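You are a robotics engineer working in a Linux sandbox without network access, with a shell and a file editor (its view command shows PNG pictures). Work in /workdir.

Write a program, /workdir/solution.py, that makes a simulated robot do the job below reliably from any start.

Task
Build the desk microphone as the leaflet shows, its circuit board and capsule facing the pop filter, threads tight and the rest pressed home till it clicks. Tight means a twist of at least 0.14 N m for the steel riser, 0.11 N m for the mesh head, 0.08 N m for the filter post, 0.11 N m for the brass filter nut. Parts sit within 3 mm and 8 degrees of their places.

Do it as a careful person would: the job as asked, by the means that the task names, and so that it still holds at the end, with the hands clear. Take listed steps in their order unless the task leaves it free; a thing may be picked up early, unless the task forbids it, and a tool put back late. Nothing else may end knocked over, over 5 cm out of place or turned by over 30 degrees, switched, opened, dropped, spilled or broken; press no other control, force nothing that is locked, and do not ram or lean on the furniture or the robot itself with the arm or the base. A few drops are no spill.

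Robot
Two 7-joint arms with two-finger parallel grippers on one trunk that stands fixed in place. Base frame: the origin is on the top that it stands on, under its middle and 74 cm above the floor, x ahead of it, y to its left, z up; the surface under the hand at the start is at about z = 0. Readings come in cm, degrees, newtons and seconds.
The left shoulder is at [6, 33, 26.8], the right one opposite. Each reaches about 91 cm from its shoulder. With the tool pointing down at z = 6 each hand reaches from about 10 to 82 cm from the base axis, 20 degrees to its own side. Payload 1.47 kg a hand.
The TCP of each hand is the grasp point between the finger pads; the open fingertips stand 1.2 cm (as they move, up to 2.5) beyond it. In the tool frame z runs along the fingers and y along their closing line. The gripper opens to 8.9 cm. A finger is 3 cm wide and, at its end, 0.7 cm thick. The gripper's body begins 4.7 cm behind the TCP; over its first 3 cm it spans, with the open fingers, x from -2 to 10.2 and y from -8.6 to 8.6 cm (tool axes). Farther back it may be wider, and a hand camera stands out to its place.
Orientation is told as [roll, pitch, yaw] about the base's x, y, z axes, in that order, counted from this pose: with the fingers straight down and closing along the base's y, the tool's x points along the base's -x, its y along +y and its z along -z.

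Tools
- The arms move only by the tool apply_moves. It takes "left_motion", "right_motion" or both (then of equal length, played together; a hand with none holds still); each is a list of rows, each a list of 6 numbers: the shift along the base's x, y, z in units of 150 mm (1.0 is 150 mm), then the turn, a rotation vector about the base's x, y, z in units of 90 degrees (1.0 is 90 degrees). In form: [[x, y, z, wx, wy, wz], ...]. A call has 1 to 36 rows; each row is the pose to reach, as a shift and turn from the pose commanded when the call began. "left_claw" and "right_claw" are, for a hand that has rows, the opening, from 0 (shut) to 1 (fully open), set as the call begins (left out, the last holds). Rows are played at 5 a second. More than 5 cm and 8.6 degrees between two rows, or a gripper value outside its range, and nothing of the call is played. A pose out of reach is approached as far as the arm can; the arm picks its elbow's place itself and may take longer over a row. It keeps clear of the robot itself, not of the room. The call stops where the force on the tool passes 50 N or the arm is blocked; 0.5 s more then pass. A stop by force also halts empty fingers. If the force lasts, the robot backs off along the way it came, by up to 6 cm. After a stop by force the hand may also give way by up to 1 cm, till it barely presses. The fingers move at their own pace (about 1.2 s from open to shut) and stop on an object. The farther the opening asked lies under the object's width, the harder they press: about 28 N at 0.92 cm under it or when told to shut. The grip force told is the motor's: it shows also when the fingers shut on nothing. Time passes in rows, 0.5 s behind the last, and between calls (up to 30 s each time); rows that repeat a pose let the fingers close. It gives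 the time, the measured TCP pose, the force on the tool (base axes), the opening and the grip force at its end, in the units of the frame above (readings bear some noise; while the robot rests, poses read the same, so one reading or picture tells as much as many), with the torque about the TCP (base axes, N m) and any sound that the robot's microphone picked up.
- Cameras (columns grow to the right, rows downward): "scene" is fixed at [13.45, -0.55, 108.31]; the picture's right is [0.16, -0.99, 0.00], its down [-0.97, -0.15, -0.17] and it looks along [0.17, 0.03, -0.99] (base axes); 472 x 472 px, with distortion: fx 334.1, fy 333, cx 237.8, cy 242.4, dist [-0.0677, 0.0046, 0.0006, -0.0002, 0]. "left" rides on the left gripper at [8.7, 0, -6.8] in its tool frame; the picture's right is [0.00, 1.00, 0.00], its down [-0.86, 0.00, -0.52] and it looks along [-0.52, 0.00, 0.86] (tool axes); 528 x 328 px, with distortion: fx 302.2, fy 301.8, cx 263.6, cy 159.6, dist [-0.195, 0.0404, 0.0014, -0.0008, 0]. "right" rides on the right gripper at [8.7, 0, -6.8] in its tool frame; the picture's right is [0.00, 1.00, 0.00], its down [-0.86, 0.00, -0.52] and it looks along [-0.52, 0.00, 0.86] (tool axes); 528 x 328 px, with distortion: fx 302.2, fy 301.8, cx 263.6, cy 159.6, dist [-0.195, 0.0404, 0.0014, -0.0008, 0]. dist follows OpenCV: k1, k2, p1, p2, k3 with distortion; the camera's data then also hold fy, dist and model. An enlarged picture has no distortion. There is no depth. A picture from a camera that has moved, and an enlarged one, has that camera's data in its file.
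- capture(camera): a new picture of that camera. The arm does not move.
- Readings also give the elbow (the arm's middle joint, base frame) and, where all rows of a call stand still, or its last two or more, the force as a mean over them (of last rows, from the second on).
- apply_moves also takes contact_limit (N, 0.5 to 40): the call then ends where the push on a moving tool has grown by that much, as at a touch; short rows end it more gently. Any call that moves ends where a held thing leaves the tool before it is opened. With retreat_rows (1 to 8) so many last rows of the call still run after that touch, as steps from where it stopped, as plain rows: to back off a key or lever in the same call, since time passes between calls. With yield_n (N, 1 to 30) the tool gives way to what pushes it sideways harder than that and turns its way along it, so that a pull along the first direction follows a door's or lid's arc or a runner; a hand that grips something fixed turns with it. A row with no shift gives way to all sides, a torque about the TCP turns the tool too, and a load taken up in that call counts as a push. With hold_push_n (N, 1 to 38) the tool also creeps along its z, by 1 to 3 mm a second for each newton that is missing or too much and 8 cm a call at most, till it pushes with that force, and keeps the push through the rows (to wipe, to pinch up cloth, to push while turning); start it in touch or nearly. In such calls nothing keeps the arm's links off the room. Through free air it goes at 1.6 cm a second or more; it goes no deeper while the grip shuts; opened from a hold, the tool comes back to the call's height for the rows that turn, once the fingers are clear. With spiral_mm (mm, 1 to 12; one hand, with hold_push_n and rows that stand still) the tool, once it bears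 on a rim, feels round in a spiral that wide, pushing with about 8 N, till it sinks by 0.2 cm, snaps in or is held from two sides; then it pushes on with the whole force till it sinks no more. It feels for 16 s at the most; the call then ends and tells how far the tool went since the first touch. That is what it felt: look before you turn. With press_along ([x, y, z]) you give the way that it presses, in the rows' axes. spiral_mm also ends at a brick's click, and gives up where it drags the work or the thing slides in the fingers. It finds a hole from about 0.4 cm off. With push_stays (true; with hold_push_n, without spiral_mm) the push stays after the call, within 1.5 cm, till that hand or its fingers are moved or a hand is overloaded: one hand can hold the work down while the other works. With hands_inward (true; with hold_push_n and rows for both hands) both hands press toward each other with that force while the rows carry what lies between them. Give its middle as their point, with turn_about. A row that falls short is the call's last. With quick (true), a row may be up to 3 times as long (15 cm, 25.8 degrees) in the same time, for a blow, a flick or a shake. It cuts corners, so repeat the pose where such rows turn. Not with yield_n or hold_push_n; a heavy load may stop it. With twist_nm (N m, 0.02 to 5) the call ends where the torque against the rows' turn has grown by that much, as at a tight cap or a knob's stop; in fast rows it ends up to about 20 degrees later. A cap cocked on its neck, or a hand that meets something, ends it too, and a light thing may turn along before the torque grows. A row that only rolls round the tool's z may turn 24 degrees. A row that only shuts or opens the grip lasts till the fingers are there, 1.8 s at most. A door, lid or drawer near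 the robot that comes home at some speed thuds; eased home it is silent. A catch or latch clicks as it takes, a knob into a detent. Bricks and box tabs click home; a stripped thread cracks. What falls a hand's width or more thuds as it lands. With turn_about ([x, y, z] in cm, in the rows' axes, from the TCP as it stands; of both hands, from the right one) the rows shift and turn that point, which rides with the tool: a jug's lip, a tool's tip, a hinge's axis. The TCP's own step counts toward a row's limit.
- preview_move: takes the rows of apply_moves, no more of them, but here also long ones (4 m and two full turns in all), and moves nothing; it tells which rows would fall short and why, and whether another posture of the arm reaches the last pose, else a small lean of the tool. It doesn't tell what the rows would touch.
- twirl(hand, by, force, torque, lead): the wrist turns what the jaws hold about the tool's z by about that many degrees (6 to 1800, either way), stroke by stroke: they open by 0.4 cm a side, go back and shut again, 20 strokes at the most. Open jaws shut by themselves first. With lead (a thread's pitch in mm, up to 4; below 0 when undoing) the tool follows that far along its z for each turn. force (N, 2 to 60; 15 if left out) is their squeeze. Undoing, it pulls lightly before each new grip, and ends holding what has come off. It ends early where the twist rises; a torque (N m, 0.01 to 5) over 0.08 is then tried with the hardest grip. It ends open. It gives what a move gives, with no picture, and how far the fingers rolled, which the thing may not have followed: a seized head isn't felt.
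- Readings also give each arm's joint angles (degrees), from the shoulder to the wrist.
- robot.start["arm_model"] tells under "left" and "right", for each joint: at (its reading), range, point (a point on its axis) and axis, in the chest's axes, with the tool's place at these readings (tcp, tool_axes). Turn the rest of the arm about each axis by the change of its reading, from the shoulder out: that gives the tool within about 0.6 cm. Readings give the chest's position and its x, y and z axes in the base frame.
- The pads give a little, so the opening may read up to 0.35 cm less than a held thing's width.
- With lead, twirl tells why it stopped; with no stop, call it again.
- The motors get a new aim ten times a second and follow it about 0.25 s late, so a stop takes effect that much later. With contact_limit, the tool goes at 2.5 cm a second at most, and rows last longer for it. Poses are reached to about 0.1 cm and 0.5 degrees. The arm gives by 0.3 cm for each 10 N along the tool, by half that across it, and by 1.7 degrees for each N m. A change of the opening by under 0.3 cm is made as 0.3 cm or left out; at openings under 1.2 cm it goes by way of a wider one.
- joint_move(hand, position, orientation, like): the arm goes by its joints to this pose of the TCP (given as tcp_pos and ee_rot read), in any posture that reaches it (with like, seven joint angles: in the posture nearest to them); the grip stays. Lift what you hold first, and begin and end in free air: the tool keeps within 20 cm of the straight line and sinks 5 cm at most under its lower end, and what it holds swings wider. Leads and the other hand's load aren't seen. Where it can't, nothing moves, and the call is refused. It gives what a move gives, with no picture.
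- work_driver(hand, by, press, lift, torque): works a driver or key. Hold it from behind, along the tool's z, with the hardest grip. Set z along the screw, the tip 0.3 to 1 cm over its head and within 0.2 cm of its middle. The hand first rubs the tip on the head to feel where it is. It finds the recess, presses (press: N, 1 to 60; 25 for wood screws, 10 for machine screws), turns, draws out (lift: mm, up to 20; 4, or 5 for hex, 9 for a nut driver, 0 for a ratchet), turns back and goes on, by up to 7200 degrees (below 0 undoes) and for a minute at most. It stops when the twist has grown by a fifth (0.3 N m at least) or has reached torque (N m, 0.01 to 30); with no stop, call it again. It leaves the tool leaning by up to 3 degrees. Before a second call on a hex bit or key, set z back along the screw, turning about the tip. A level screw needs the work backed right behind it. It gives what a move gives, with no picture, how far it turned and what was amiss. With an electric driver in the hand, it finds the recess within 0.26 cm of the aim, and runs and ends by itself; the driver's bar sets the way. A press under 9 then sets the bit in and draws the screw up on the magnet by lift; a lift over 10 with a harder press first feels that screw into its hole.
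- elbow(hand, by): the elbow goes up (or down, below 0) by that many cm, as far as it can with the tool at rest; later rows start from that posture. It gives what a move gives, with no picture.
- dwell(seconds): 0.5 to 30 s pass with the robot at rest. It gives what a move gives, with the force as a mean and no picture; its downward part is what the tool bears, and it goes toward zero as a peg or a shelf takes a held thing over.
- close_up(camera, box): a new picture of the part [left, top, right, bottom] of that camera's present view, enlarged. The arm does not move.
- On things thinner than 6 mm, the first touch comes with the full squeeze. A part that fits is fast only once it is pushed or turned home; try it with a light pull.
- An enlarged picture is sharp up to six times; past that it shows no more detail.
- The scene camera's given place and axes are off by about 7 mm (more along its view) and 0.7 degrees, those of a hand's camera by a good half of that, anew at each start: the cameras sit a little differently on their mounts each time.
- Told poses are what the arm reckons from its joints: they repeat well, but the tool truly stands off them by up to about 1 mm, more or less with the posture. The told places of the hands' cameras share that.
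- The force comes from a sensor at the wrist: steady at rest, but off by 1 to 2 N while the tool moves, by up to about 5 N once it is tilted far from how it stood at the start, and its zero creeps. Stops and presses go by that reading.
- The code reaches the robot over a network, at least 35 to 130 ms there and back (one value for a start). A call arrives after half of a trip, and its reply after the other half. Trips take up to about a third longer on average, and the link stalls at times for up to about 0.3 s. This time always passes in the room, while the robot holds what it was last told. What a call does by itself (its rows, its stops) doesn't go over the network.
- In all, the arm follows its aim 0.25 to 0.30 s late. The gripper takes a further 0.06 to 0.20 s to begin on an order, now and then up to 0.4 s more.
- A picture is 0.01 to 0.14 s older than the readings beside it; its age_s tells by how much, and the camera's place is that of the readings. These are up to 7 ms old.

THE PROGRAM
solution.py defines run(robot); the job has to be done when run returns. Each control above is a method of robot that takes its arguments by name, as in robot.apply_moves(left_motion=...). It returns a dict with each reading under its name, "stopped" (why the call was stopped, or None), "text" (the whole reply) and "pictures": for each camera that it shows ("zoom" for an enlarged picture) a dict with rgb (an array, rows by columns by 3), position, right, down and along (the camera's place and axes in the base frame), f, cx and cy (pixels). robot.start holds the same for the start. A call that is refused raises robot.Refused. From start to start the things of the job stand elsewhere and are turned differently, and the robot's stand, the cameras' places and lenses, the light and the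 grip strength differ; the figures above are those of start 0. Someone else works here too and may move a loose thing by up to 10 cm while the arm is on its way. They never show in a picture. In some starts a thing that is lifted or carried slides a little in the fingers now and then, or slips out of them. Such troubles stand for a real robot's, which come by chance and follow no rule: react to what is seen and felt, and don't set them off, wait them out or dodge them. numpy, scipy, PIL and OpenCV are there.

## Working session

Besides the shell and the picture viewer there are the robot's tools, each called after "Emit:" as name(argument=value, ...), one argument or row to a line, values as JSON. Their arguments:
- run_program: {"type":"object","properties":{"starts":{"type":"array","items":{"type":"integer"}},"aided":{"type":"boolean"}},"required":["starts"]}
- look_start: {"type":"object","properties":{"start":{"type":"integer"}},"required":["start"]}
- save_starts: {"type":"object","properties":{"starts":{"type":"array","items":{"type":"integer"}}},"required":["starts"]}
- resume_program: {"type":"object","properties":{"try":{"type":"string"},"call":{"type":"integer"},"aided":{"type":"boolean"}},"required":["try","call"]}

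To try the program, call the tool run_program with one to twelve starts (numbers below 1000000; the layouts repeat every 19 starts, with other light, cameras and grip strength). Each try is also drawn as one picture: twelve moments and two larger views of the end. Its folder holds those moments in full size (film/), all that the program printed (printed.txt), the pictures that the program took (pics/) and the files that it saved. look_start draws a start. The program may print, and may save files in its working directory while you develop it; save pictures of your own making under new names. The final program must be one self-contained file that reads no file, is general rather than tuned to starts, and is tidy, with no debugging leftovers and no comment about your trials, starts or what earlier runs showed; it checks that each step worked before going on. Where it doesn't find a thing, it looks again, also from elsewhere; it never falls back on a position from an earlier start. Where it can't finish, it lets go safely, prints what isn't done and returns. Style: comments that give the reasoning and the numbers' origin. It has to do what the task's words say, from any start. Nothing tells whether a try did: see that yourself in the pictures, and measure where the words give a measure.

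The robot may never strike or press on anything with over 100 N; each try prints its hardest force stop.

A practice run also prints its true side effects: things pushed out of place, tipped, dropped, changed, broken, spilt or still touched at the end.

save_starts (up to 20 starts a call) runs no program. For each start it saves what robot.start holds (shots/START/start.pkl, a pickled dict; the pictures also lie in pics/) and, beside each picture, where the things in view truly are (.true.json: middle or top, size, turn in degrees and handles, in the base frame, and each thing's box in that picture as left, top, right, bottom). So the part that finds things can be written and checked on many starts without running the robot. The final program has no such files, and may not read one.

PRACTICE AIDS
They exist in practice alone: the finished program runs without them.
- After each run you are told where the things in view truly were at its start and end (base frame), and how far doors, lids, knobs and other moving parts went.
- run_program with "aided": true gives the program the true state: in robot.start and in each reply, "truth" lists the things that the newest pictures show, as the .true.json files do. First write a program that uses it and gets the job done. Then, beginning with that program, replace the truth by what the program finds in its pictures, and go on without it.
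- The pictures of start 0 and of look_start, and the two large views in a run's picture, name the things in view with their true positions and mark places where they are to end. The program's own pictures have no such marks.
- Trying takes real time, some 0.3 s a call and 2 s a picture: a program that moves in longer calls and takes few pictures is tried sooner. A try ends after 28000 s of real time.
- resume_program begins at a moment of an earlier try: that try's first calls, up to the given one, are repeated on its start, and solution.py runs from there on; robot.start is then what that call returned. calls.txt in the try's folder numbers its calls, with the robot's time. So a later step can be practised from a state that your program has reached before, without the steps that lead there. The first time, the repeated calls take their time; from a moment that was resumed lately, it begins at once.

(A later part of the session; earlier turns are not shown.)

```bash
cd /workdir && cat src/f_find.py src/g_lens.py src/h_hand.py src/i_room.py
```

```text
# ======================================================================================
# Telling the parts from the bench, and from each other.
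# ======================================================================================
BENCH_TINT = np.array([-0.42, -0.19])   # the blue mat's log(R/B) and log(G/B) under white light


def tint_of(rgb, blur):
    logs = np.log(cv2.GaussianBlur(rgb.astype(np.float32), (0, 0), blur) + 6)
    return logs[..., :2] - logs[..., 2:]


def colour_cast(view):
    """By how much this camera and the light shift all colours; the mat fills most of a wide picture."""
    tint = tint_of(view.rgb, 3)[view.rgb[..., 2] > 60]
    return np.median(tint[tint[:, 0] < np.percentile(tint[:, 0], 10) + 0.2], 0) - BENCH_TINT


class Colours:
    """What a picture's pixels show, at about the given number of pixels per cm."""

    def __init__(self, view, cast, scale, shrink=1.0):
        self.shrink = shrink
        rgb, blocked = (cv2.resize(a, None, fx=shrink, fy=shrink, interpolation=cv2.INTER_AREA)
                        for a in (view.rgb, view.blocked.astype(np.uint8)))
        tint = tint_of(rgb, 0.8) - cast
        strength, hue = np.linalg.norm(tint, axis=2), np.degrees(np.arctan2(tint[..., 1], tint[..., 0])) % 360
        vivid = (strength > 0.35) & (blocked == 0)
        self.hues = {'red': vivid & ((hue < 16) | (hue > 320)), 'orange': vivid & (hue > 14) & (hue < 35),
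                     'yellow': vivid & (hue > 33) & (hue < 65), 'green': vivid & (hue > 80) & (hue < 175),
                     'blue': vivid & (hue > 195) & (hue < 230) & (strength > 0.72)}
        # The bench is a wide stretch that is blue and without edges. Shade keeps its tint.
        off = np.linalg.norm(tint - BENCH_TINT, axis=2)
        light = np.log(cv2.GaussianBlur(rgb.astype(np.float32).mean(2), (0, 0), 1.0) + 10)
        smooth = np.hypot(cv2.Sobel(light, -1, 1, 0), cv2.Sobel(light, -1, 0, 1)) / 8 < 0.04
        plain = ((off < 0.24) & smooth & (blocked == 0)).astype(np.uint8)
        _, labels, stats, _ = cv2.connectedComponentsWithStats(plain, connectivity=4)
        wide = stats[:, cv2.CC_STAT_AREA] > 14 * scale ** 2      # more than fits inside the ring
        wide[0] = False
        self.bench = wide[labels] | ((cv2.dilate(wide[labels].astype(np.uint8), disc(1)) > 0) & (off < 0.24))
        # Evidence of a thing, from -1 to 1. Sharp shadows and mirrored blue say next to nothing.
        usual = np.median(light[self.bench]) if self.bench.any() else 0
        sure = np.maximum((off - 0.12) / 0.15, (light - usual - 0.2) / 0.15)
        shade = np.clip((usual - light - 0.15) / 0.5, 0, 0.7)
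        self.evidence = np.where(self.bench, shade - 1, np.clip(sure, 0.25, 1)).astype(np.float32) * (blocked == 0)

    def place(self, patches):
        return [(patch + 0.5) * self.shrink - 0.5 for patch in patches]

    def suits(self, name, mask):
        """Whether the pixels under the mask have the colours of that part."""
        shares = {hue: where[mask].mean() for hue, where in self.hues.items()}
        hue, least = HUES.get(name, (None, 0))
        foreign = sum(share for other, share in shares.items() if other not in (hue, 'blue'))
        return shares.get(hue, 0) >= least and foreign < (0.25 if hue is None else 0.2 + shares[hue])


def stencil(patches, shape, rim):
    """1 inside a shape and -0.5 in a rim around it: a thing must fill it and end with it."""
    inside = paint(patches, shape)
    return (1.5 * inside - 0.5 * cv2.dilate(inside, disc(rim))).astype(np.float32)


def guesses(part, view, colours, at, spread):
    """Poses within spread of the point at whose outlines match the picture best."""
    scale = view.scale(at) * colours.shrink
    rim, slack = max(2, round(0.35 * scale)), int(spread * scale) + 1
    border = int(part.size * scale * 1.5) + slack + rim
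    evidence = cv2.copyMakeBorder(colours.evidence, *[border] * 4, cv2.BORDER_CONSTANT, value=0)
    found = []
    for k, rest in enumerate(part.rests):
        upright = abs(rest[2, 2]) > 0.999
        span = PERIOD.get(part.name, 360 * (part.name in ROLLS)) if upright else 360
        for yaw in np.arange(0, span or 1, 10 if part.size > 9 else 15):
            R = rot(Z, yaw) @ rest
            rise = part.centre(part.resting(R, at))[2]
            below = view.at_height(view.project(at), rise) * [1, 1, 0] + Z * at[2]
            T = part.resting(R, below)
            patches = colours.place(view.outline(part.solids, T))
            low = np.floor(np.vstack(patches).min(0)).astype(int) - rim - 1
            size = np.ceil(np.vstack(patches).max(0)).astype(int) + rim + 2 - low
            (left, top), (right, bottom) = low + border - slack, low + size + border + slack
            if min(left, top) < 0 or right > evidence.shape[1] or bottom > evidence.shape[0]:
                continue
            shape = stencil([patch - low for patch in patches], size[::-1], rim)
            _, merit, _, best = cv2.minMaxLoc(cv2.matchTemplate(evidence[top:bottom, left:right], shape, cv2.TM_CCORR))
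            middle = part.centre(T)
            move = view.at_height(view.project(middle) + (np.array(best) - slack) / colours.shrink, middle[2]) - middle
            found.append((merit, merit / np.abs(shape).sum(), k, yaw, shifted(T, move)))
    found.sort(key=lambda guess: -guess[0])
    kept = []
    for merit, share, k, yaw, T in found:
        if share > 0.25 and merit > 0.7 * found[0][0] and len(kept) < 8 \
                and all(k != k2 or abs(wrap(yaw - yaw2)) > 25 for k2, yaw2, _ in kept) \
                and sum(k == k2 for k2, _, _ in kept) < 4:
            kept.append((k, yaw, T))
    return [T for _, _, T in kept]


def edges_of(solids, view, others=()):
    """What fit_edges needs to draw a shape for this view, with a point for every five pixels."""
    return view, lambda T: visible_edges(solids, T, view.eye, max(0.08, 5 / view.scale(T[:3, 3])), others)


def on_bench(part, T):
    """The ways in which a resting part can differ from the pose T."""
    lying = abs(T[2, 2]) < 0.999
    turns = [15 * Z * (lying or part.name in ROLLS), 15 * T[:3, 2] * (lying and part.name == 'frame')]
    return freedom([X, Y, 0.08 * Z], turns, turn=0.3)


def recognise(parts, view, cast, at, spread):
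    """The (merit, part, pose) of every reading of what this picture shows near the point at."""
    readings = []
    shrink = min(1.0, (7 if min(part.size for part in parts) < 16 else 3) / view.scale(at))
    colours = Colours(view, cast, view.scale(at) * shrink, shrink)
    for part in parts:
        for T in guesses(part, view, colours, at, spread):
            if not colours.suits(part.name, paint(colours.place(view.outline(part.solids, T)), colours.bench.shape) > 0):
                continue
            sight = edges_of(part.solids, view)
            T = settle(sight, T, (X, Y), 0.7, Z, 20 * (part.name in ROLLS or abs(T[2, 2]) < 0.999))
            T, support = fit_edges([sight], T, on_bench(part, T))
            inside = paint(colours.place(view.outline(part.solids, T)), colours.bench.shape)
            rim = cv2.dilate(inside, disc(3)) > cv2.dilate(inside, disc(1))
            if inside.any() and rim.any():
                contrast = (colours.evidence[inside > 0].mean() - colours.evidence[rim].mean()) / 2
                readings.append((support + contrast, part, T))
    return sorted(readings, key=lambda reading: -reading[0])


# ======================================================================================
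# The hand as its own camera sees it. The camera sits on its mount up to 1 cm and 0.7
# degrees off its told place, so the true place is worked out from the fingers' outlines.
# ======================================================================================
TOLD_MOUNT = pose([8.645, 0, -6.74], rot(Y, -31.27) @ rot(Z, 90))     # the told camera, in the tool's axes

# Straight stretches of one finger's outline in the tool's axes, with the jaws wide open and shut.
FINGER_EDGES = {
    'open': [((1.70, 5.025, 0.05), (1.70, 5.025, 0.70)), ((0.92, 5.708, -2.05), (0.91, 5.708, -0.45)),
             ((1.62, 4.64, 0.907), (1.62, 4.94, 0.907)), ((-0.85, 4.44, 1.076), (1.15, 4.44, 1.089)),
             ((-1.464, 4.44, -1.3), (-1.476, 4.44, 0.5))],
    'shut': [((1.69, 0.585, 1.25), (1.69, 0.585, 1.90)), ((0.91, 1.268, -0.85), (0.90, 1.268, 0.75)),
             ((1.61, 0.2, 2.100), (1.61, 0.5, 2.100)), ((0.90, 0.8, 1.134), (0.90, 1.15, 1.134))],
}


def finger_edges(view, state):
    ends = np.array(FINGER_EDGES[state])
    ends = np.vstack([ends, ends * [1, -1, 1]])
    points = np.vstack([np.linspace(a, b, 14) for a, b in ends])
    ways = np.repeat(unit(ends[:, 1] - ends[:, 0]), 14, 0)
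    return view, lambda T: (apply(T, points), ways @ T[:3, :3].T)


def finger_solids(opening):
    """The fingers and their knuckles, as far as they stand in the camera's view."""
    tip, half = tip_reach(opening), opening / 2
    return [box(x, sorted(side * (half + np.array(y))), (tip - z[0], tip - z[1])) for side in (-1, 1)
            for x, y, z in (((-1.6, 1.7), (0, 0.6), (4.0, 0)), ((-0.9, 0.95), (0, 1.3), (5.0, 1.2)),
                            ((-1.6, 1.7), (0, 2.2), (7.0, 3.9)), ((-1.6, 1.7), (0, 4.0), (8.0, 5.5)))]


def rough_mount(picture):
    """The camera's place in the tool's axes, from a wide picture with the jaws open."""
    sight = finger_edges(View(picture, TOLD_MOUNT), 'open')
    T, _ = max((fit_edges([sight], settle(sight, pose(Z * depth), (X, Y), 1.2), freedom(shift=0.5, turn=0.7))
                for depth in (-0.9, -0.45, 0, 0.45, 0.9)), key=lambda fit: fit[1])
    return inv(T) @ TOLD_MOUNT


def exact_mount(pictures, mount):
    """The same from enlarged (picture, jaws' state) pairs, and how well they bear it out."""
    sights = [finger_edges(View(picture, mount), state) for picture, state in pictures]
    T, support = fit_edges(sights, pose(), freedom(shift=0.5, turn=2.0))
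    return inv(T) @ mount, support


# ======================================================================================
# One hand: its moves, its readings and its camera.
# ======================================================================================
GIVE = np.array([0.015, 0.015, 0.03])       # cm for each N, across the upright tool and along it


class Setback(Exception):
    """Something didn't go as planned. The step is begun again from what is then seen."""


Load = namedtuple('Load', 'part G width')   # a held part, its pose in the tool's axes, and the jaws' opening


class Hand:
    def __init__(self, robot, side):
        self.robot, self.side = robot, side
        self.outward = 1 if side == 'left' else -1
        self.chain = Chain(robot.start['arm_model'][side],
                           pose(robot.start['chest position'], np.array(robot.start['chest axes']).T))
        self.lens = View(robot.start['pictures'][side], pose())
        self.mount, self.cast = None, None      # see calibrate
        self.bias = np.zeros(3)
        self.load, self.parked, self.sounds = None, False, ''
        self.read(robot.start)
        T = pose([16, 58 * self.outward, HIGH + 2], tool_axes(120 * self.outward))
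        self.rest = T, self.postures(T)[0]      # parked: swung out to the side, off the other arm's ways

    def read(self, reply):
        told = {key[len(self.side) + 1:]: value for key, value in reply.items() if key.startswith(self.side)}
        self.T = pose(told['tcp_pos'] + self.bias,
                      Rotation.from_euler('xyz', told['ee_rot'], degrees=True).as_matrix() @ TOOL_DOWN)
        self.q, self.opening = np.array(told['joint angles'], float), told['width']
        self.force, self.torque = np.array(told['contact_force'], float), np.array(told['torque'], float)
        self.sounds += ' '.join(line for line in reply['text'].split('\n') if line.startswith('heard'))
        if self.load and self.opening < 0.5 * self.load.width:
            part, self.load = self.load.part, None
            part.T, part.last_seen = None, self.T[:3, 3]
            raise Setback(f'the {part.name} slipped out of the fingers')

    @property
    def height(self):
        return self.T[2, 3]

    # ---- moves
    def follow(self, poses, opening=None, **options):
        """Plays the poses as rows. Returns whether a limit among the options ended them early."""
        self.parked = False
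        poses = list(poses) or [self.T]
        if opening is not None:
            options[self.side + '_claw'] = float(np.clip(opening / FULL_OPENING, 0, 1))
        while poses:
            # A call's turns are told from its first pose, so they have to stay under half a turn.
            turning = np.cumsum([apart(A, B)[1] for A, B in zip([self.T] + poses, poses[:36])])
            count = max(1, int((turning < 165).sum()))
            rows = [np.r_[(T[:3, 3] - self.T[:3, 3]) / 15, rotvec(T[:3, :3] @ self.T[:3, :3].T) / 90].round(5).tolist()
                    for T in poses[:count]]
            goal, poses = poses[count - 1], poses[count:]
            reply = self.call('apply_moves', **{self.side + '_motion': rows}, **options)
            if reply['stopped'] and {'contact_limit', 'twist_nm', 'hold_push_n'} & set(options):
                return True
            shift, turn = apart(self.T, goal)
            if reply['stopped'] or turn > 5 or (shift > 1.5 and 'hold_push_n' not in options):
                raise Setback(f"the {self.side} arm didn't get to where it was sent")
        return False

    def call(self, control, **arguments):
        try:
            reply = getattr(self.robot, control)(**arguments)
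        except self.robot.Refused as refusal:
            raise Setback(f'a move of the {self.side} arm was refused ({refusal})') from None
        self.read(reply)
        return reply

    def go(self, T, opening=None, step=3.0, **options):
        return self.follow(way(self.T, T, step), opening, **options)

    def rise(self, by, step=3.0, **options):
        return self.go(shifted(self.T, by * Z), step=step, **options)

    def jaws(self, opening):
        self.follow([self.T], opening)

    def push(self, force, **options):
        self.follow([self.T] * 6, hold_push_n=force, **options)

    def ease(self, zero, ways=(1, 1, 1)):
        """Lets the arm's spring go slack in these directions; zero is the force read in free air."""
        self.follow([shifted(self.T, (self.force - zero) * GIVE * ways)] * 2)

    def jump(self, T, q):
        """To the pose T by the joints, in the posture q. Only for an empty hand, high over the bench."""
        self.parked = False
        angles = Rotation.from_matrix(T[:3, :3] @ TOOL_DOWN).as_euler('xyz', degrees=True)
        self.call('joint_move', hand=self.side, position=T[:3, 3].tolist(), orientation=angles.tolist(), like=q.tolist())
        if apart(self.T, T)[0] > 1.5:
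            raise Setback(f"the {self.side} arm didn't get to where it was sent")

    def postures(self, T):
        """The elbow-up postures that reach T, those far from the joints' limits first."""
        base = -self.outward * heading(T[:3, 3] - self.chain.shoulder)
        wrist = wrap(-180 + self.outward * yaw_of(T) + base)
        wrists = [wrist] + [wrist - 360 * np.sign(wrist)] * int(abs(wrist) > 150)
        found = [self.chain.solve(T, [base, -20, 0, 130, 0, 80, q7], 0.5, 60) for q7 in wrists]
        return sorted((q for q in found if q is not None and self.chain.margin(q) > JOINT_MARGIN),
                      key=lambda q: -self.chain.margin(q))

    # ---- pictures
    def wide(self):
        return self.robot.capture(camera=self.side)['pictures'][self.side]

    def enlarged(self, points, margin):
        """An enlarged picture of these points (given in the camera's axes) and a margin round them."""
        pixels = self.lens.project(points)
        low, high = pixels.min(0), pixels.max(0)
        half = (high - low) / 2 + margin * self.lens.scale(np.mean(points, 0))
        half = np.array([WIDTH, HEIGHT]) / 2 * np.clip(max(2 * half / [WIDTH, HEIGHT]), 1 / 6, 1)     # sharp up to 6 times
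        middle = np.clip((low + high) / 2, half, [WIDTH, HEIGHT] - half)
        frame = np.r_[middle - half, middle + half].round().astype(int).tolist()
        return self.robot.close_up(camera=self.side, box=frame)['pictures']['zoom']

    def view(self, points=None, margin=1.0):
        """A new picture, wide or enlarged round the points."""
        picture = self.wide() if points is None else self.enlarged(apply(inv(self.T @ self.mount), points), margin)
        axes = Rotation.from_matrix(np.array([picture[key] for key in ('right', 'down', 'along')]).T).as_matrix()
        # The camera's told place is steadier than the TCP's reading, so the tool's pose is taken from it.
        T = pose(picture['position'], axes) @ inv(TOLD_MOUNT)
        self.bias += 0.3 * (T - self.T)[:3, 3]
        self.T = T
        view = View(picture, T @ self.mount)
        view.blocked = view.cover(finger_solids(self.opening), T, 0.01 * view.focal[0])
        return view

    def calibrate(self):
        """Works out the camera's true place from the fingers, seen open and shut against the bench."""
        self.jaws(FULL_OPENING)
        mount, pictures = rough_mount(self.wide()), []
        for state, side in (('open', (1, 1, 1)), ('open', (1, -1, 1)), ('shut', None)):
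            ends = np.reshape(FINGER_EDGES[state], (-1, 3))
            if state == 'shut':
                self.follow([self.T] * 2, 0)
            points = ends * side if side else np.vstack([ends, ends * [1, -1, 1]])
            pictures.append((self.enlarged(apply(inv(mount), points), 0.6), state))
        self.jaws(FULL_OPENING)
        self.mount, support = exact_mount(pictures, mount)
        self.cast = colour_cast(self.view())
        return support > 0.6


# ======================================================================================
# What stands in the hand's way, as balls: rows of x, y, z and radius.
# ======================================================================================
ROOMY = 4.0         # cm: a gap counts no more for being wider than this
CELL = 1.5          # cm: the grid on which the leaflet, the bin and the like are mapped
HIGH = 36.0         # the TCP's height for free moves: 10 cm over the tallest thing, the leaflet


def balls(points, radius):
    return np.c_[points, np.full(len(points), radius)]


def rod(a, b, radius):
    return balls(np.linspace(a, b, int(np.linalg.norm(np.subtract(a, b)) / (0.6 * radius)) + 2), radius)


# The scene camera's mast: foot, bracket and pole, measured in pictures.
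MAST = np.vstack([rod((0, 0, 0), (0, 0, 4), 5.5), rod((-9, 0, 8), (5, 0, 8), 4.0), rod((0, 0, 10), (-6, 0, 70), 3.0)])


class Clutter:
    """The space ahead of the robot counts as filled until the bench has been seen through it."""

    def __init__(self):
        self.cells = np.moveaxis(np.mgrid[26:86:CELL, -75:76:CELL, 1:28:CELL], 0, -1)
        self.filled = np.ones(self.cells.shape[:3], bool)
        self.balls = np.zeros((0, 4))

    def carve(self, view, free):
        pixels = view.project(self.cells[self.filled])
        seen = view.shows(pixels)
        seen[seen] = free[tuple(pixels[seen].round().astype(int).T[::-1])]
        self.filled[self.filled] = ~seen
        self.balls = balls(self.cells[self.filled & ~binary_erosion(self.filled, border_value=1)], 0.8 * CELL)


def gap(T, shape, things):
    """The least distance between the things and a hand at the pose T."""
    least = ROOMY
    for place, boxes in shape:
        local = apply(inv(T @ place), things[:, :3])
        local[:, 1] = np.abs(local[:, 1])
        low, high, rounding = boxes[:, :3], boxes[:, 3:6], boxes[:, 6:]
        near = np.ones(len(things), bool)
        for k, (a, b) in enumerate(zip((low - rounding).min(0), (high + rounding).max(0))):
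            near &= np.abs(local[:, k] - (a + b) / 2) < things[:, 3] + ROOMY + (b - a) / 2
        outside = np.maximum(np.maximum(low[:, None] - local[near], local[near] - high[:, None]), 0)
        least = (np.linalg.norm(outside, axis=2) - rounding - things[near, 3]).min(initial=least)
    return least


def headroom(T, shape):
    """How high over the bench the lowest point of a hand at the pose T is."""
    heights = []
    for place, boxes in shape:
        up = (T @ place)[2]
        sides = np.minimum(boxes[:, :3] * up[:3], boxes[:, 3:6] * up[:3])
        sides[:, 1] = -boxes[:, 4] * abs(up[1])
        heights.append(up[3] + (sides.sum(1) - boxes[:, 6]).min())
    return min(heights)


def is_clear(poses, shape, things, least=0.2):
    """Whether a way keeps its distance: the least at its ends, and up to 1.5 cm between them."""
    for k in np.argsort(np.abs(np.arange(len(poses)) - len(poses) / 2)):
        to_end = min(np.linalg.norm(poses[k][:3, 3] - end[:3, 3]) for end in (poses[0], poses[-1]))
        wanted = min(1.5, least + 0.1 * to_end)
        if headroom(poses[k], shape) < wanted - 0.4 or gap(poses[k], shape, things) < wanted:
            return False
    return True


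def traced(chain, q, poses, things):
    """The posture after following the poses from q; None if the arm can't, or its forearm has no room."""
    things = things[things[:, 2] + things[:, 3] > 4]
    for T in poses[::2] + poses[-1:]:
        before, q = q, chain.solve(T, q)
        if q is None or chain.margin(q) < JOINT_MARGIN or np.abs(q - before).max() > 45:
            return None
        joints = chain.forward(q)[0]
        forearm = np.vstack([np.linspace(joints[3], joints[4], 6)[2:], joints[6] - 9 * T[:3, 2]])
        if forearm[:, 2].min() < 8 or (np.linalg.norm(things[:, None, :3] - forearm, axis=2).min(1) - things[:, 3]).min() < 6:
            return None
    return q
```

```bash
cd /workdir && cat src/j_bench.py src/k_plan.py
```

```text
# ======================================================================================
# The bench: what is known to stand where, and the looking that keeps this true.
# ======================================================================================
LEAST_MERIT = 0.65      # see recognise: a true reading scores 0.75 or more
LOOK_DOWN = 31.2        # the tool's pitch at which its camera looks straight down

# Camera places and tool yaws for the left hand; the right one mirrors them. The first three
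# together show all of the bench; the others show it again with the fingers elsewhere.
LOOKOUTS = [((58, 20, 56), 180), ((42, 48, 56), 180), ((24, 20, 56), 0),
            ((44, 4, 48), 180), ((30, 52, 48), 0), ((56, 42, 48), 180), ((20, 4, 48), 0)]


def thickness(mask):
    """For each pixel of a mask, its distance from the mask's border."""
    return cv2.distanceTransform(mask.astype(np.uint8), cv2.DIST_L2, 5)


def patches_of(mask):
    count, labels = cv2.connectedComponents(mask.astype(np.uint8))
    areas = np.bincount(labels.ravel())
    return (labels == k for k in range(1, count) if areas[k] > 20)


class Bench:
    def __init__(self, robot):
        self.hands = [Hand(robot, side) for side in ('left', 'right')]
        self.foot = Part('foot')
        self.loose = [Part(name) for name in ORDER[1:]]
        self.seats = {}         # the parts that are built in, with their poses in the foot's axes
        self.clutter = Clutter()

    def standing(self):
        return [part for part in [self.foot] + self.loose if part.T is not None]

    def missing(self):
        return [part for part in [self.foot] + self.loose if part.T is None]

    def built_in(self, part, seat):
        self.loose.remove(part)
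        self.seats[part] = seat
        self.foot.solids = self.foot.solids + moved(part.solids, seat)

    def things(self, hand, without=()):
        """What this hand has to keep clear of while the other one is parked."""
        places = [(part, part.T) for part in self.standing()]
        places += [(part, self.foot.T @ seat) for part, seat in self.seats.items() if self.foot.T is not None]
        found = [balls(apply(T, part.cloud), 0.15) for part, T in places if part not in without]
        for each in self.hands:
            found.append(rod(each.chain.shoulder * [1, 1, 0], each.chain.shoulder, 6.5))
            if each is not hand:
                joints = each.chain.forward(each.rest[1])[0]
                found += [rod(joints[1], joints[3], 8), rod(joints[3], joints[6], 8)]
        return np.vstack(found + [MAST, self.clutter.balls])

    # ---- moves of an empty hand
    def way_up(self, T, shape, things):
        """The way from T to a height and place where the hand may swing freely, and whether it is clear."""
        tall = things[things[:, 2] > HIGH - 6]
        for share in (0, 0.2, 0.4, 0.6, 0.8):
            p = T[:3, 3] + share * ([38, 0, 0] - T[:3, 3])
            if (np.linalg.norm(tall[:, :2] - p[:2], axis=1) - tall[:, 3]).min() > 14:      # the camera's swing
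                break
        top = pose([p[0], p[1], max(HIGH, T[2, 3])], tool_axes(yaw_of(T)))
        for straight in (0, 8, 16):
            bend = shifted(T, Z * min(straight, top[2, 3] - T[2, 3]))
            poses = way(T, bend) + way(bend, top)
            if is_clear([T] + poses, shape, things):
                return poses, True
        return poses, False

    def withdraw(self, hand):
        if hand.height < HIGH - 1:
            hand.follow(self.way_up(hand.T, hand_shape(hand.opening), self.things(hand))[0])

    def park(self, hand):
        if not hand.parked:
            self.withdraw(hand)
            hand.jump(*hand.rest)
            hand.parked = True

    def ready(self, hand):
        """Parks the other hand, and lifts this one to where it may swing."""
        for other in self.hands:
            if other is not hand:
                self.park(other)
        self.withdraw(hand)

    # ---- looking
    def survey(self):
        """Both cameras are calibrated and look the whole bench over."""
        for hand in self.hands:
            hand.rise(max(0, HIGH + 4 - hand.height))
        for hand in self.hands:
            calibrated = False
            for lookout in LOOKOUTS[:3]:
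                self.go_to_lookout(hand, *lookout)
                calibrated = calibrated or hand.calibrate()
                self.look(hand)

    def search(self):
        """Looks for what is missing, first near where it was last seen, then everywhere and more closely."""
        for eager in (False, True):
            left = [(hand, *lookout) for hand in self.hands for lookout in (LOOKOUTS if eager else LOOKOUTS[:4])]
            while left and self.missing():
                near = next((part.last_seen for part in self.missing() if part.last_seen is not None), 40 * X)
                left.sort(key=lambda item: np.linalg.norm((np.multiply(item[1], [1, item[0].outward, 1]) - near)[:2]))
                hand = left[0][0]
                self.go_to_lookout(*left.pop(0))
                self.look(hand, eager)

    def go_to_lookout(self, hand, place, yaw):
        R = tool_axes(yaw, LOOK_DOWN)
        T = pose(np.multiply(place, [1, hand.outward, 1]) - R @ TOLD_MOUNT[:3, 3], R)
        self.ready(hand)
        hand.jump(T, hand.postures(T)[0])
        if hand.opening < FULL_OPENING - 0.5:
            hand.jaws(FULL_OPENING)

    def look(self, hand, eager=False):
        """Checks the known parts in a wide picture, and examines whatever else stands on the bench."""
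        view = hand.view()
        scale = view.scale(view.at_height(view.centre, 0))
        colours = Colours(view, hand.cast, scale)
        for part in self.standing():
            core = thickness(view.cover(part.solids, part.T)) > 0.45 * scale
            if colours.bench[core].sum() > 0.15 * core.sum():
                part.lose()
        examined = np.zeros_like(view.blocked)
        while True:
            known = np.any([view.cover(part.solids, part.T, 0.6 * scale) for part in self.standing()] + [0 * examined], 0)
            blob, parts = self.next_blob(view, colours, scale, known, examined, eager)
            if blob is None:
                break
            rows, columns = np.nonzero(blob)
            low, high = np.array([columns.min(), rows.min()]), np.array([columns.max(), rows.max()])
            outline = [view.at_height(pixel, 0) for pixel in (low, high, (low[0], high[1]), (high[0], low[1]))]
            spread = np.clip(max(high - low) / scale / 2 - 1.5, 1.0, 4.0)
            found = self.identify(hand, parts, outline, view.at_height((low + high) / 2, 0), spread)
            taken = view.cover(found.solids, found.T, 1.2 * scale) if found else blob
            examined |= taken if (taken & blob & ~examined).any() else blob
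        # Small patches amid the bench are parts and their shadows; they hide no clutter.
        free = colours.bench | known
        for patch in patches_of(~free & ~view.blocked):
            if patch.sum() < 60 * scale ** 2 and not (patch[[0, -1]].any() or patch[:, [0, -1]].any()):
                free |= patch
        self.clutter.carve(view, thickness(free | view.blocked) > 0.4 * scale)

    def next_blob(self, view, colours, scale, known, examined, eager):
        """The unexplained patch that is most likely a part, and the parts that it could be."""
        unknown = ~(colours.bench | view.blocked | known)
        core = thickness(unknown) > 3.6 * scale        # only the foot is thicker than 7 cm
        best = 0.25 if eager else 0.75, None, None
        if self.foot.T is None:
            for patch in patches_of(core & ~examined):
                if 12 < patch.sum() / scale ** 2 < 120 and self.in_reach(view, patch):
                    return thickness(~patch) < 3.6 * scale, [self.foot]
        whole = thickness(np.pad(~view.blocked, 1))[1:-1, 1:-1] > 2
        for patch in patches_of(unknown & ~examined & (thickness(~core) > 4.2 * scale)):
            if 1.2 < patch.sum() / scale ** 2 < 110 and (colours.evidence[patch] > 0.9).sum() > 0.3 * scale ** 2 \
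                    and (eager or whole[patch].all()) and self.in_reach(view, patch):
                around = thickness(~patch)
                alone = (colours.bench | known)[(around > 0.3 * scale) & (around < 1.0 * scale)].mean()
                best = max(best, (alone, patch, self.loose), key=lambda item: item[0])
        return best[1:] if self.loose else (None, None)

    def in_reach(self, view, patch):
        p = view.at_height(np.argwhere(patch).mean(0)[::-1], 0)
        return 0 < p[0] < 76 and abs(p[1]) < 72 and all(np.linalg.norm((p - hand.chain.shoulder)[:2]) > 7 for hand in self.hands)

    def identify(self, hand, parts, outline, at, spread, expected=None):
        """Which of the parts stands within this outline, going by an enlarged picture; its pose is noted."""
        view = hand.view(outline, 1.8)
        for other in self.standing():
            if other is not expected:
                view.blocked |= view.cover(other.solids, other.T, 0.15 * view.scale(at))
        for merit, part, T in recognise(parts, view, hand.cast, at, spread):
            if merit > LEAST_MERIT and (part.T is None or part is expected or merit > part.merit - 0.1):
                part.T, part.merit = T, merit
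                return part
        return None

    def inspect(self, hand, part):
        """Measures a part from close by, just before it is taken."""
        self.look(hand)
        if part.T is not None:
            at = hand.T @ hand.mount[:, 3]
            at = part.centre() + (part.centre() - at[:3]) * part.centre()[2] / (at[2] - part.centre()[2])
            if self.identify(hand, self.loose, apply(part.T, part.corners), at, 1.2, part) is not part:
                part.lose()
        if part.T is None:
            raise Setback(f"the {part.name} isn't where it was")


# ======================================================================================
# The leaflet's steps, and how each part is held and carried.
# ======================================================================================
Loose = namedtuple('Loose', '')
Snap = namedtuple('Snap', 'opening top')                # fingertips this far apart press on it at this height
Thread = namedtuple('Thread', 'turn stroke tight')      # degrees till it seats, the longest stroke, the task's twist

# Heights are those of the part's underside over the bench, and were felt with the part in the hand.
#   home: built in;  sits: gone in, before it is pressed or screwed;  rim: the top of what it goes onto;
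#   sight: from here the camera sees that top under the part;
#   width: of the part between the jaws;  tips: the fingertips' height over its underside.
Step = namedtuple('Step', 'xy home sits rim sight width tips finish')
MAIN = (0, 0)
STEPS = {
    'riser': Step(MAIN, 1.6, 2.3, 2.7, 5.3, 2.2, 1.5, Thread(1040, 150, 0.14)),
    'mount': Step(MAIN, 5.62, 5.75, 6.6, 10.8, 5.76, 0.3, Snap(3.9, 2.49)),
    'frame': Step(MAIN, 7.27, 7.38, 8.11, 13.6, 3.2, 3.0, Snap(2.2, 6.6)),
    'board': Step(MAIN, 9.77, 9.77, 13.87, 16.9, 1.6, 0.2, Loose()),
    'sleeve': Step(MAIN, 9.27, 9.27, 13.87, 18.9, 4.04, 2.5, Loose()),
    'deck': Step(MAIN, 13.87, 14.0, 14.27, 19.3, 3.28, 0.85, Snap(1.4, 2.0)),
    'capsule': Step(MAIN, 15.87, 16.0, 16.67, 19.7, 0.9, 1.3, Snap(0, 3.82)),
    'ring': Step(MAIN, 14.57, 14.57, 19.7, 21.2, 4.16, 0.12, Loose()),
    'head': Step(MAIN, 15.17, 15.5, 19.7, 22.2, 4.0, 2.5, Thread(1040, 150, 0.11)),
    'post': Step(POST_XY, 1.6, 1.9, 2.4, 6.8, 1.35, 9.9, Thread(890, 150, 0.08)),
    'filter': Step(POST_XY, 13.75, 13.75, 16.0, 21.5, 0.56, 3.9, Loose()),
    'nut': Step(POST_XY, 14.9, 15.4, 16.0, 18.7, 2.0, 0.55, Thread(2160, 70, 0.11)),
}

# Where a part that is out of upright is taken to be turned: a stretch of even width near its balance point.
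WAISTS = {'riser': (0, 0, 2.6), 'mount': (0, 0, 0.9), 'frame': (0, 0, 1.25), 'board': (0, 0, 0.45),
          'sleeve': (0, 0, 2.5), 'deck': (0, 0, 1.2), 'capsule': (0, 0, 2.45), 'ring': (0, 0, 0.3),
          'head': (0, 0, 3.0), 'post': (0, 0, 5.0), 'filter': (0, -5.62, 4.38), 'nut': (0, 0, 0.9)}
STEEPEST = 66           # degrees of the tool's pitch on the bench; at 68 its cable guard touches
LEAST_SLACK = 0.8       # cm by which the jaws are at least wider than a part as they pass it

# A way to take a part: the tool's pose, the opening on the part, the part's axes when it is put down again.
Grip = namedtuple('Grip', 'T width R merit', defaults=(None, 0))


def hold_of(name):
    """The tool's pose in a part's axes when it is held from above to be built in. The jaws lie on the
    frame's rails, and on the faces of the board, the capsule and the filter (there near its balance point)."""
    step = STEPS[name]
    return pose([0, -4.83 * (name == 'filter'), step.tips + tip_reach(step.width)],
                tool_axes(-90 * (name in ('board', 'capsule', 'filter'))))


def building_grips(part):
    return [Grip(part.T @ spin @ hold_of(part.name), STEPS[part.name].width) for spin in part.spins()]


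def side_grip(part, point, R, turn=0):
    """The grip with the tool's axes R on this point of a part that is then pitched by turn; None if there is
    none. The point comes as far inside the pads as it can with the fingertips off the bench both times."""
    pitch = rot(R[:, 1], turn)
    after = part.resting(pitch @ part.T[:3, :3], np.zeros(3))
    aside, deep = (a.ravel() for a in np.mgrid[-1.3:1.31:0.1, 0.1:1.55:0.05])
    merit = np.minimum(np.minimum(deep, 1.55 - np.abs(aside)), 1.0) + 0.02 * (deep - np.abs(aside))
    for axes, height in ((R, point[2]), (pitch @ R, apply(after @ inv(part.T), point)[2])):
        merit[height - axes[2, 0] * aside + axes[2, 2] * deep - 1.55 * abs(axes[2, 0]) < 0.1] = 0
    best = merit.argmax()
    local = (apply(part.T, part.points) - point) @ R + [aside[best], 0, -deep[best]]
    across = local[(np.abs(local[:, 0]) < 1.55) & (local[:, 2] < 0) & (local[:, 2] > -4), 1]
    if merit[best] < 0.1 or len(across) == 0 or np.ptp(across) > FULL_OPENING - LEAST_SLACK - 0.2:
        return None
    width = np.ptp(across)
    T = pose(point + R @ [-aside[best], across.min() + width / 2, deep[best] - tip_reach(width)], R)
    if gap(T, hand_shape(width + LEAST_SLACK), balls(apply(part.T, part.cloud), 0)) < 0.1:
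        return None
    return Grip(T, width, after[:3, :3], 3 * merit[best])


def turning_grips(part):
    """The hand leans toward the part's top as it takes it, and the other way as it puts it down upright.
    A part that is upside down gets as far as lying, and is then taken again."""
    tilt, grips = part.tilt(), []
    point = apply(part.T, WAISTS[part.name])
    point[2] += 0.25 * (point[2] < 0.8)         # the rim of a flat disc is held in its upper half
    tops = range(0, 360, 30) if tilt > 175 else [heading(part.T[:3, 2])]
    if part.name in EITHER_END:
        tops = [tops[0], tops[0] + 180]
    for top in tops:
        for lean in {min(max(round(tilt) - pitch, 0), 35) for pitch in (45, 60, STEEPEST)}:
            turn = min(tilt, lean + STEEPEST)
            grip = side_grip(part, point, tool_axes(top + 180, -lean), turn)
            if grip:
                grips.append(grip._replace(merit=grip.merit - 0.05 * (tilt - turn) - 0.01 * (turn - lean)))
    return grips


def shifting_grips(part):
    """Any way to take a part just to put it down elsewhere: also by its ends, or with the hand leaning."""
    if part.tilt() < 5:
        step = STEPS[part.name]
        holds = [part.T @ spin @ hold_of(part.name) for spin in part.spins()[::3 if part.name not in ROLLS else 1]]
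        places = [(T[:3, 3] * [1, 1, 0] + Z * min(step.tips + 0.9, part.height - 0.2), yaw_of(T) + half)
                  for T in holds for half in (0, 180)[:1 + (part.name == 'filter')]]
    else:
        waist, top = apply(part.T, WAISTS[part.name]), heading(part.T[:3, 2])
        places = [(waist, top), (waist, top + 180), (part.centre(), top + 90), (part.centre(), top - 90)]
    grips = [(side_grip(part, point, tool_axes(yaw, pitch)), abs(pitch) / 20 + (k > 1 and part.tilt() > 5))
             for k, (point, yaw) in enumerate(places) for pitch in (0, -20, 20, 40)]
    return [grip._replace(merit=-cost) for grip, cost in grips if grip]


def next_grips(part):
    return building_grips(part) if part.tilt() < 5 else turning_grips(part)


def seat_goals(bench, hand, load, grip):
    """The ways to build the held part in, best first. Each is a list of the tool's poses: for sighting
    the target, at home, and along the stroke of a thread."""
    part, step = load.part, STEPS[load.part.name]
    beneath = [built for built in bench.seats if STEPS[built.name].xy == step.xy and built.name != 'filter']
    things = bench.things(hand, [part, bench.foot] + beneath)
    shape = hand_shape(step.width + 1.0)
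    homes = [bench.foot.T @ pose([*step.xy, step.home]) @ spin @ inv(load.G) for spin in part.spins()]
    sights = [shifted(T, Z * (step.sight - step.home)) for T in homes]
    rooms = np.array([gap(T, shape, things) for T in homes])
    longest = step.finish.stroke // SPIN if isinstance(step.finish, Thread) else 0
    options = []
    for k in np.flatnonzero(rooms > 0.3):
        if is_clear(way(sights[k], homes[k]), shape, things):
            for steps in {longest, longest * 2 // 3, longest // 3}:
                stroke = np.arange(k, k - steps - 1, -1) % len(homes)       # clockwise, seen from above
                if rooms[stroke].min() > 0.3:
                    options.append((min(rooms[stroke].min(), 2.5) + 0.2 * steps, [sights[k]] + [homes[i] for i in stroke]))
    return [poses for _, poses in sorted(options, key=lambda option: -option[0])]


def bench_goals(bench, hand, load, grip):
    """The ways to put the held part down, on free spots from which it can be taken further."""
    part, things = load.part, bench.things(hand, [load.part])
    low = things[things[:, 2] < 25]
    spots = np.mgrid[20:57:3.0, -45:46:3.0, 0:1].reshape(3, -1).T
    free = (cKDTree(low[low[:, 3] < 2, :2]).query(spots[:, :2])[0] - part.size / 2).clip(max=8)
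    span = np.linalg.norm(spots[:, :2] - hand.chain.shoulder[:2], axis=1)
    cost = (0.05 * np.linalg.norm(spots - grip.T[:3, 3], axis=1) + 0.15 * (np.abs(span - 40) - 10).clip(min=0) - free
            + 0.3 * (16 - np.linalg.norm(spots - bench.foot.T[:3, 3], axis=1)).clip(min=0))
    shape, tried = hand_shape(load.width + 1.6), []
    for k in np.argsort(cost):
        if free[k] < 1.5 or len(tried) >= 12:
            break
        if any(np.linalg.norm(spots[k] - spot) < 6 for spot in tried):
            continue
        tried.append(spots[k])
        trial = copy.copy(part)
        rests = [part.resting(rot(Z, yaw) @ grip.R, spots[k]) for yaw in range(0, 360, 20)]
        # A hand that leans far keeps clear of its joints' limits when it points across the arm.
        outward = heading(spots[k] - hand.chain.shoulder)
        for trial.T in sorted(rests, key=lambda S: abs(abs(wrap(yaw_of(S @ inv(load.G)) - outward)) - 80)):
            T = trial.T @ inv(load.G)
            if gap(T, shape, things) > 1.0 and (angle_between(grip.R[:, 2], part.T[:3, 2]) > 20 or any(
                    gap(then.T, hand_shape(then.width + 1.6), things) > 1.0 for then in next_grips(trial))):
                yield [shifted(T, 2.5 * Z), T]


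def carry_way(bench, hand, q, start, load, goals, effort=40):
    """The lowest clear way from start to the first goal that has one, and that goal. The hand is upright
    while it travels. A low way is safe for a part that slips."""
    things = bench.things(hand, [load.part])
    shape, shoulder = hand_shape(load.width, load), hand.chain.shoulder
    for goal in goals:
        end = goal[0]
        yaw = wrap(yaw_of(end) - yaw_of(start))
        swing = wrap(heading(end[:3, 3] - shoulder) - heading(start[:3, 3] - shoulder))
        stroke = SPIN * (len(goal) - 2)
        for long_way in (False, True):
            wrist = q[6] + hand.outward * (yaw - 360 * np.sign(yaw) * long_way - swing - np.array([0, stroke]))
            if np.abs(wrist).max() > 180:
                continue
            effort -= 1
            leaning = int(max(angle_between(T[:3, 2], -Z) for T in (start, end)) > 10)
            for lift, bend in [(lift, 0) for lift in (4, 8, 13, 19, 26, 33)[leaning:]] + [(13, 12), (26, 12)]:
                A = shifted(start, Z * lift)
                B = shifted(end, Z * max(2, A[2, 3] - end[2, 3]))
                upright = [pose(T[:3, 3], tool_axes(yaw_of(T))) for T in (A, B)]
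                across = way(*upright, long_way=long_way, step=3 - 1.2 * (bend > 0))
                across = [shifted(T, bend * np.sin(np.pi * (k + 1) / len(across)) * X) for k, T in enumerate(across)]
                poses = way(start, A, 1.5) + way(A, upright[0]) + across + way(upright[1], B) + way(B, end)
                if is_clear([start] + poses, shape, things):
                    if traced(hand.chain, q, poses + goal[1:], things) is not None:
                        return poses, goal
                    if bend:
                        break
        if effort <= 0:
            break
    return None


Plan = namedtuple('Plan', 'hand grip opening descent q')


def plan_taking(bench, part, grips, goals, shunned=()):
    """The hand and the grip with which a part can be taken and brought to one of the goals; None if none can."""
    def stretch(hand):
        return sum(abs(np.linalg.norm((p - hand.chain.shoulder)[:2]) - 38) for p in (part.centre(), bench.foot.T[:3, 3]))

    options = []
    for rank, hand in enumerate(sorted(bench.hands, key=stretch)):
        things = bench.things(hand, [part])
        for grip in grips:
            room = gap(grip.T, hand_shape(grip.width + LEAST_SLACK), things)
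            if room > 0.15 and not any(hand is other and max(apart(grip.T, T) / np.array([1, 25])) < 1 for other, T in shunned):
                for q in hand.postures(grip.T):
                    merit = min(room, 2.5) + grip.merit - 0.7 * rank - 0.004 * abs(q[6]) - 0.05 * max(0, 25 - hand.chain.margin(q))
                    options.append((merit, hand, things, grip, room, q))
    failures = dict.fromkeys(bench.hands, 0)
    for _, hand, things, grip, room, q in sorted(options, key=lambda option: -option[0]):
        opening = min(grip.width + np.clip(2 * room, LEAST_SLACK, 1.8), FULL_OPENING)
        # The part is looked at once more with the tool upright and the fingertips 2 cm over its top.
        top = apply(part.T, part.corners)[:, 2].max()
        eye = pose([*grip.T[:2, 3], max(grip.T[2, 3] + 7, top + 4.5)], tool_axes(yaw_of(grip.T)))
        back = shifted(grip.T, Z * (eye[2, 3] - grip.T[2, 3]))
        rise = way(grip.T, back) + way(back, eye)
        higher, clear = bench.way_up(eye, hand_shape(opening), things)
        if failures[hand] >= 4 or not clear or not is_clear([grip.T] + rise, hand_shape(opening), things, 0.0):
            continue
        q_top = traced(hand.chain, q, rise + higher, things)
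        load = Load(part, inv(grip.T) @ part.T, grip.width)
        if q_top is not None:
            if carry_way(bench, hand, q, grip.T, load, goals(bench, hand, load, grip), 12):
                return Plan(hand, grip, opening, ([eye] + higher)[::-1], q_top)
            failures[hand] += 1
    return None
```

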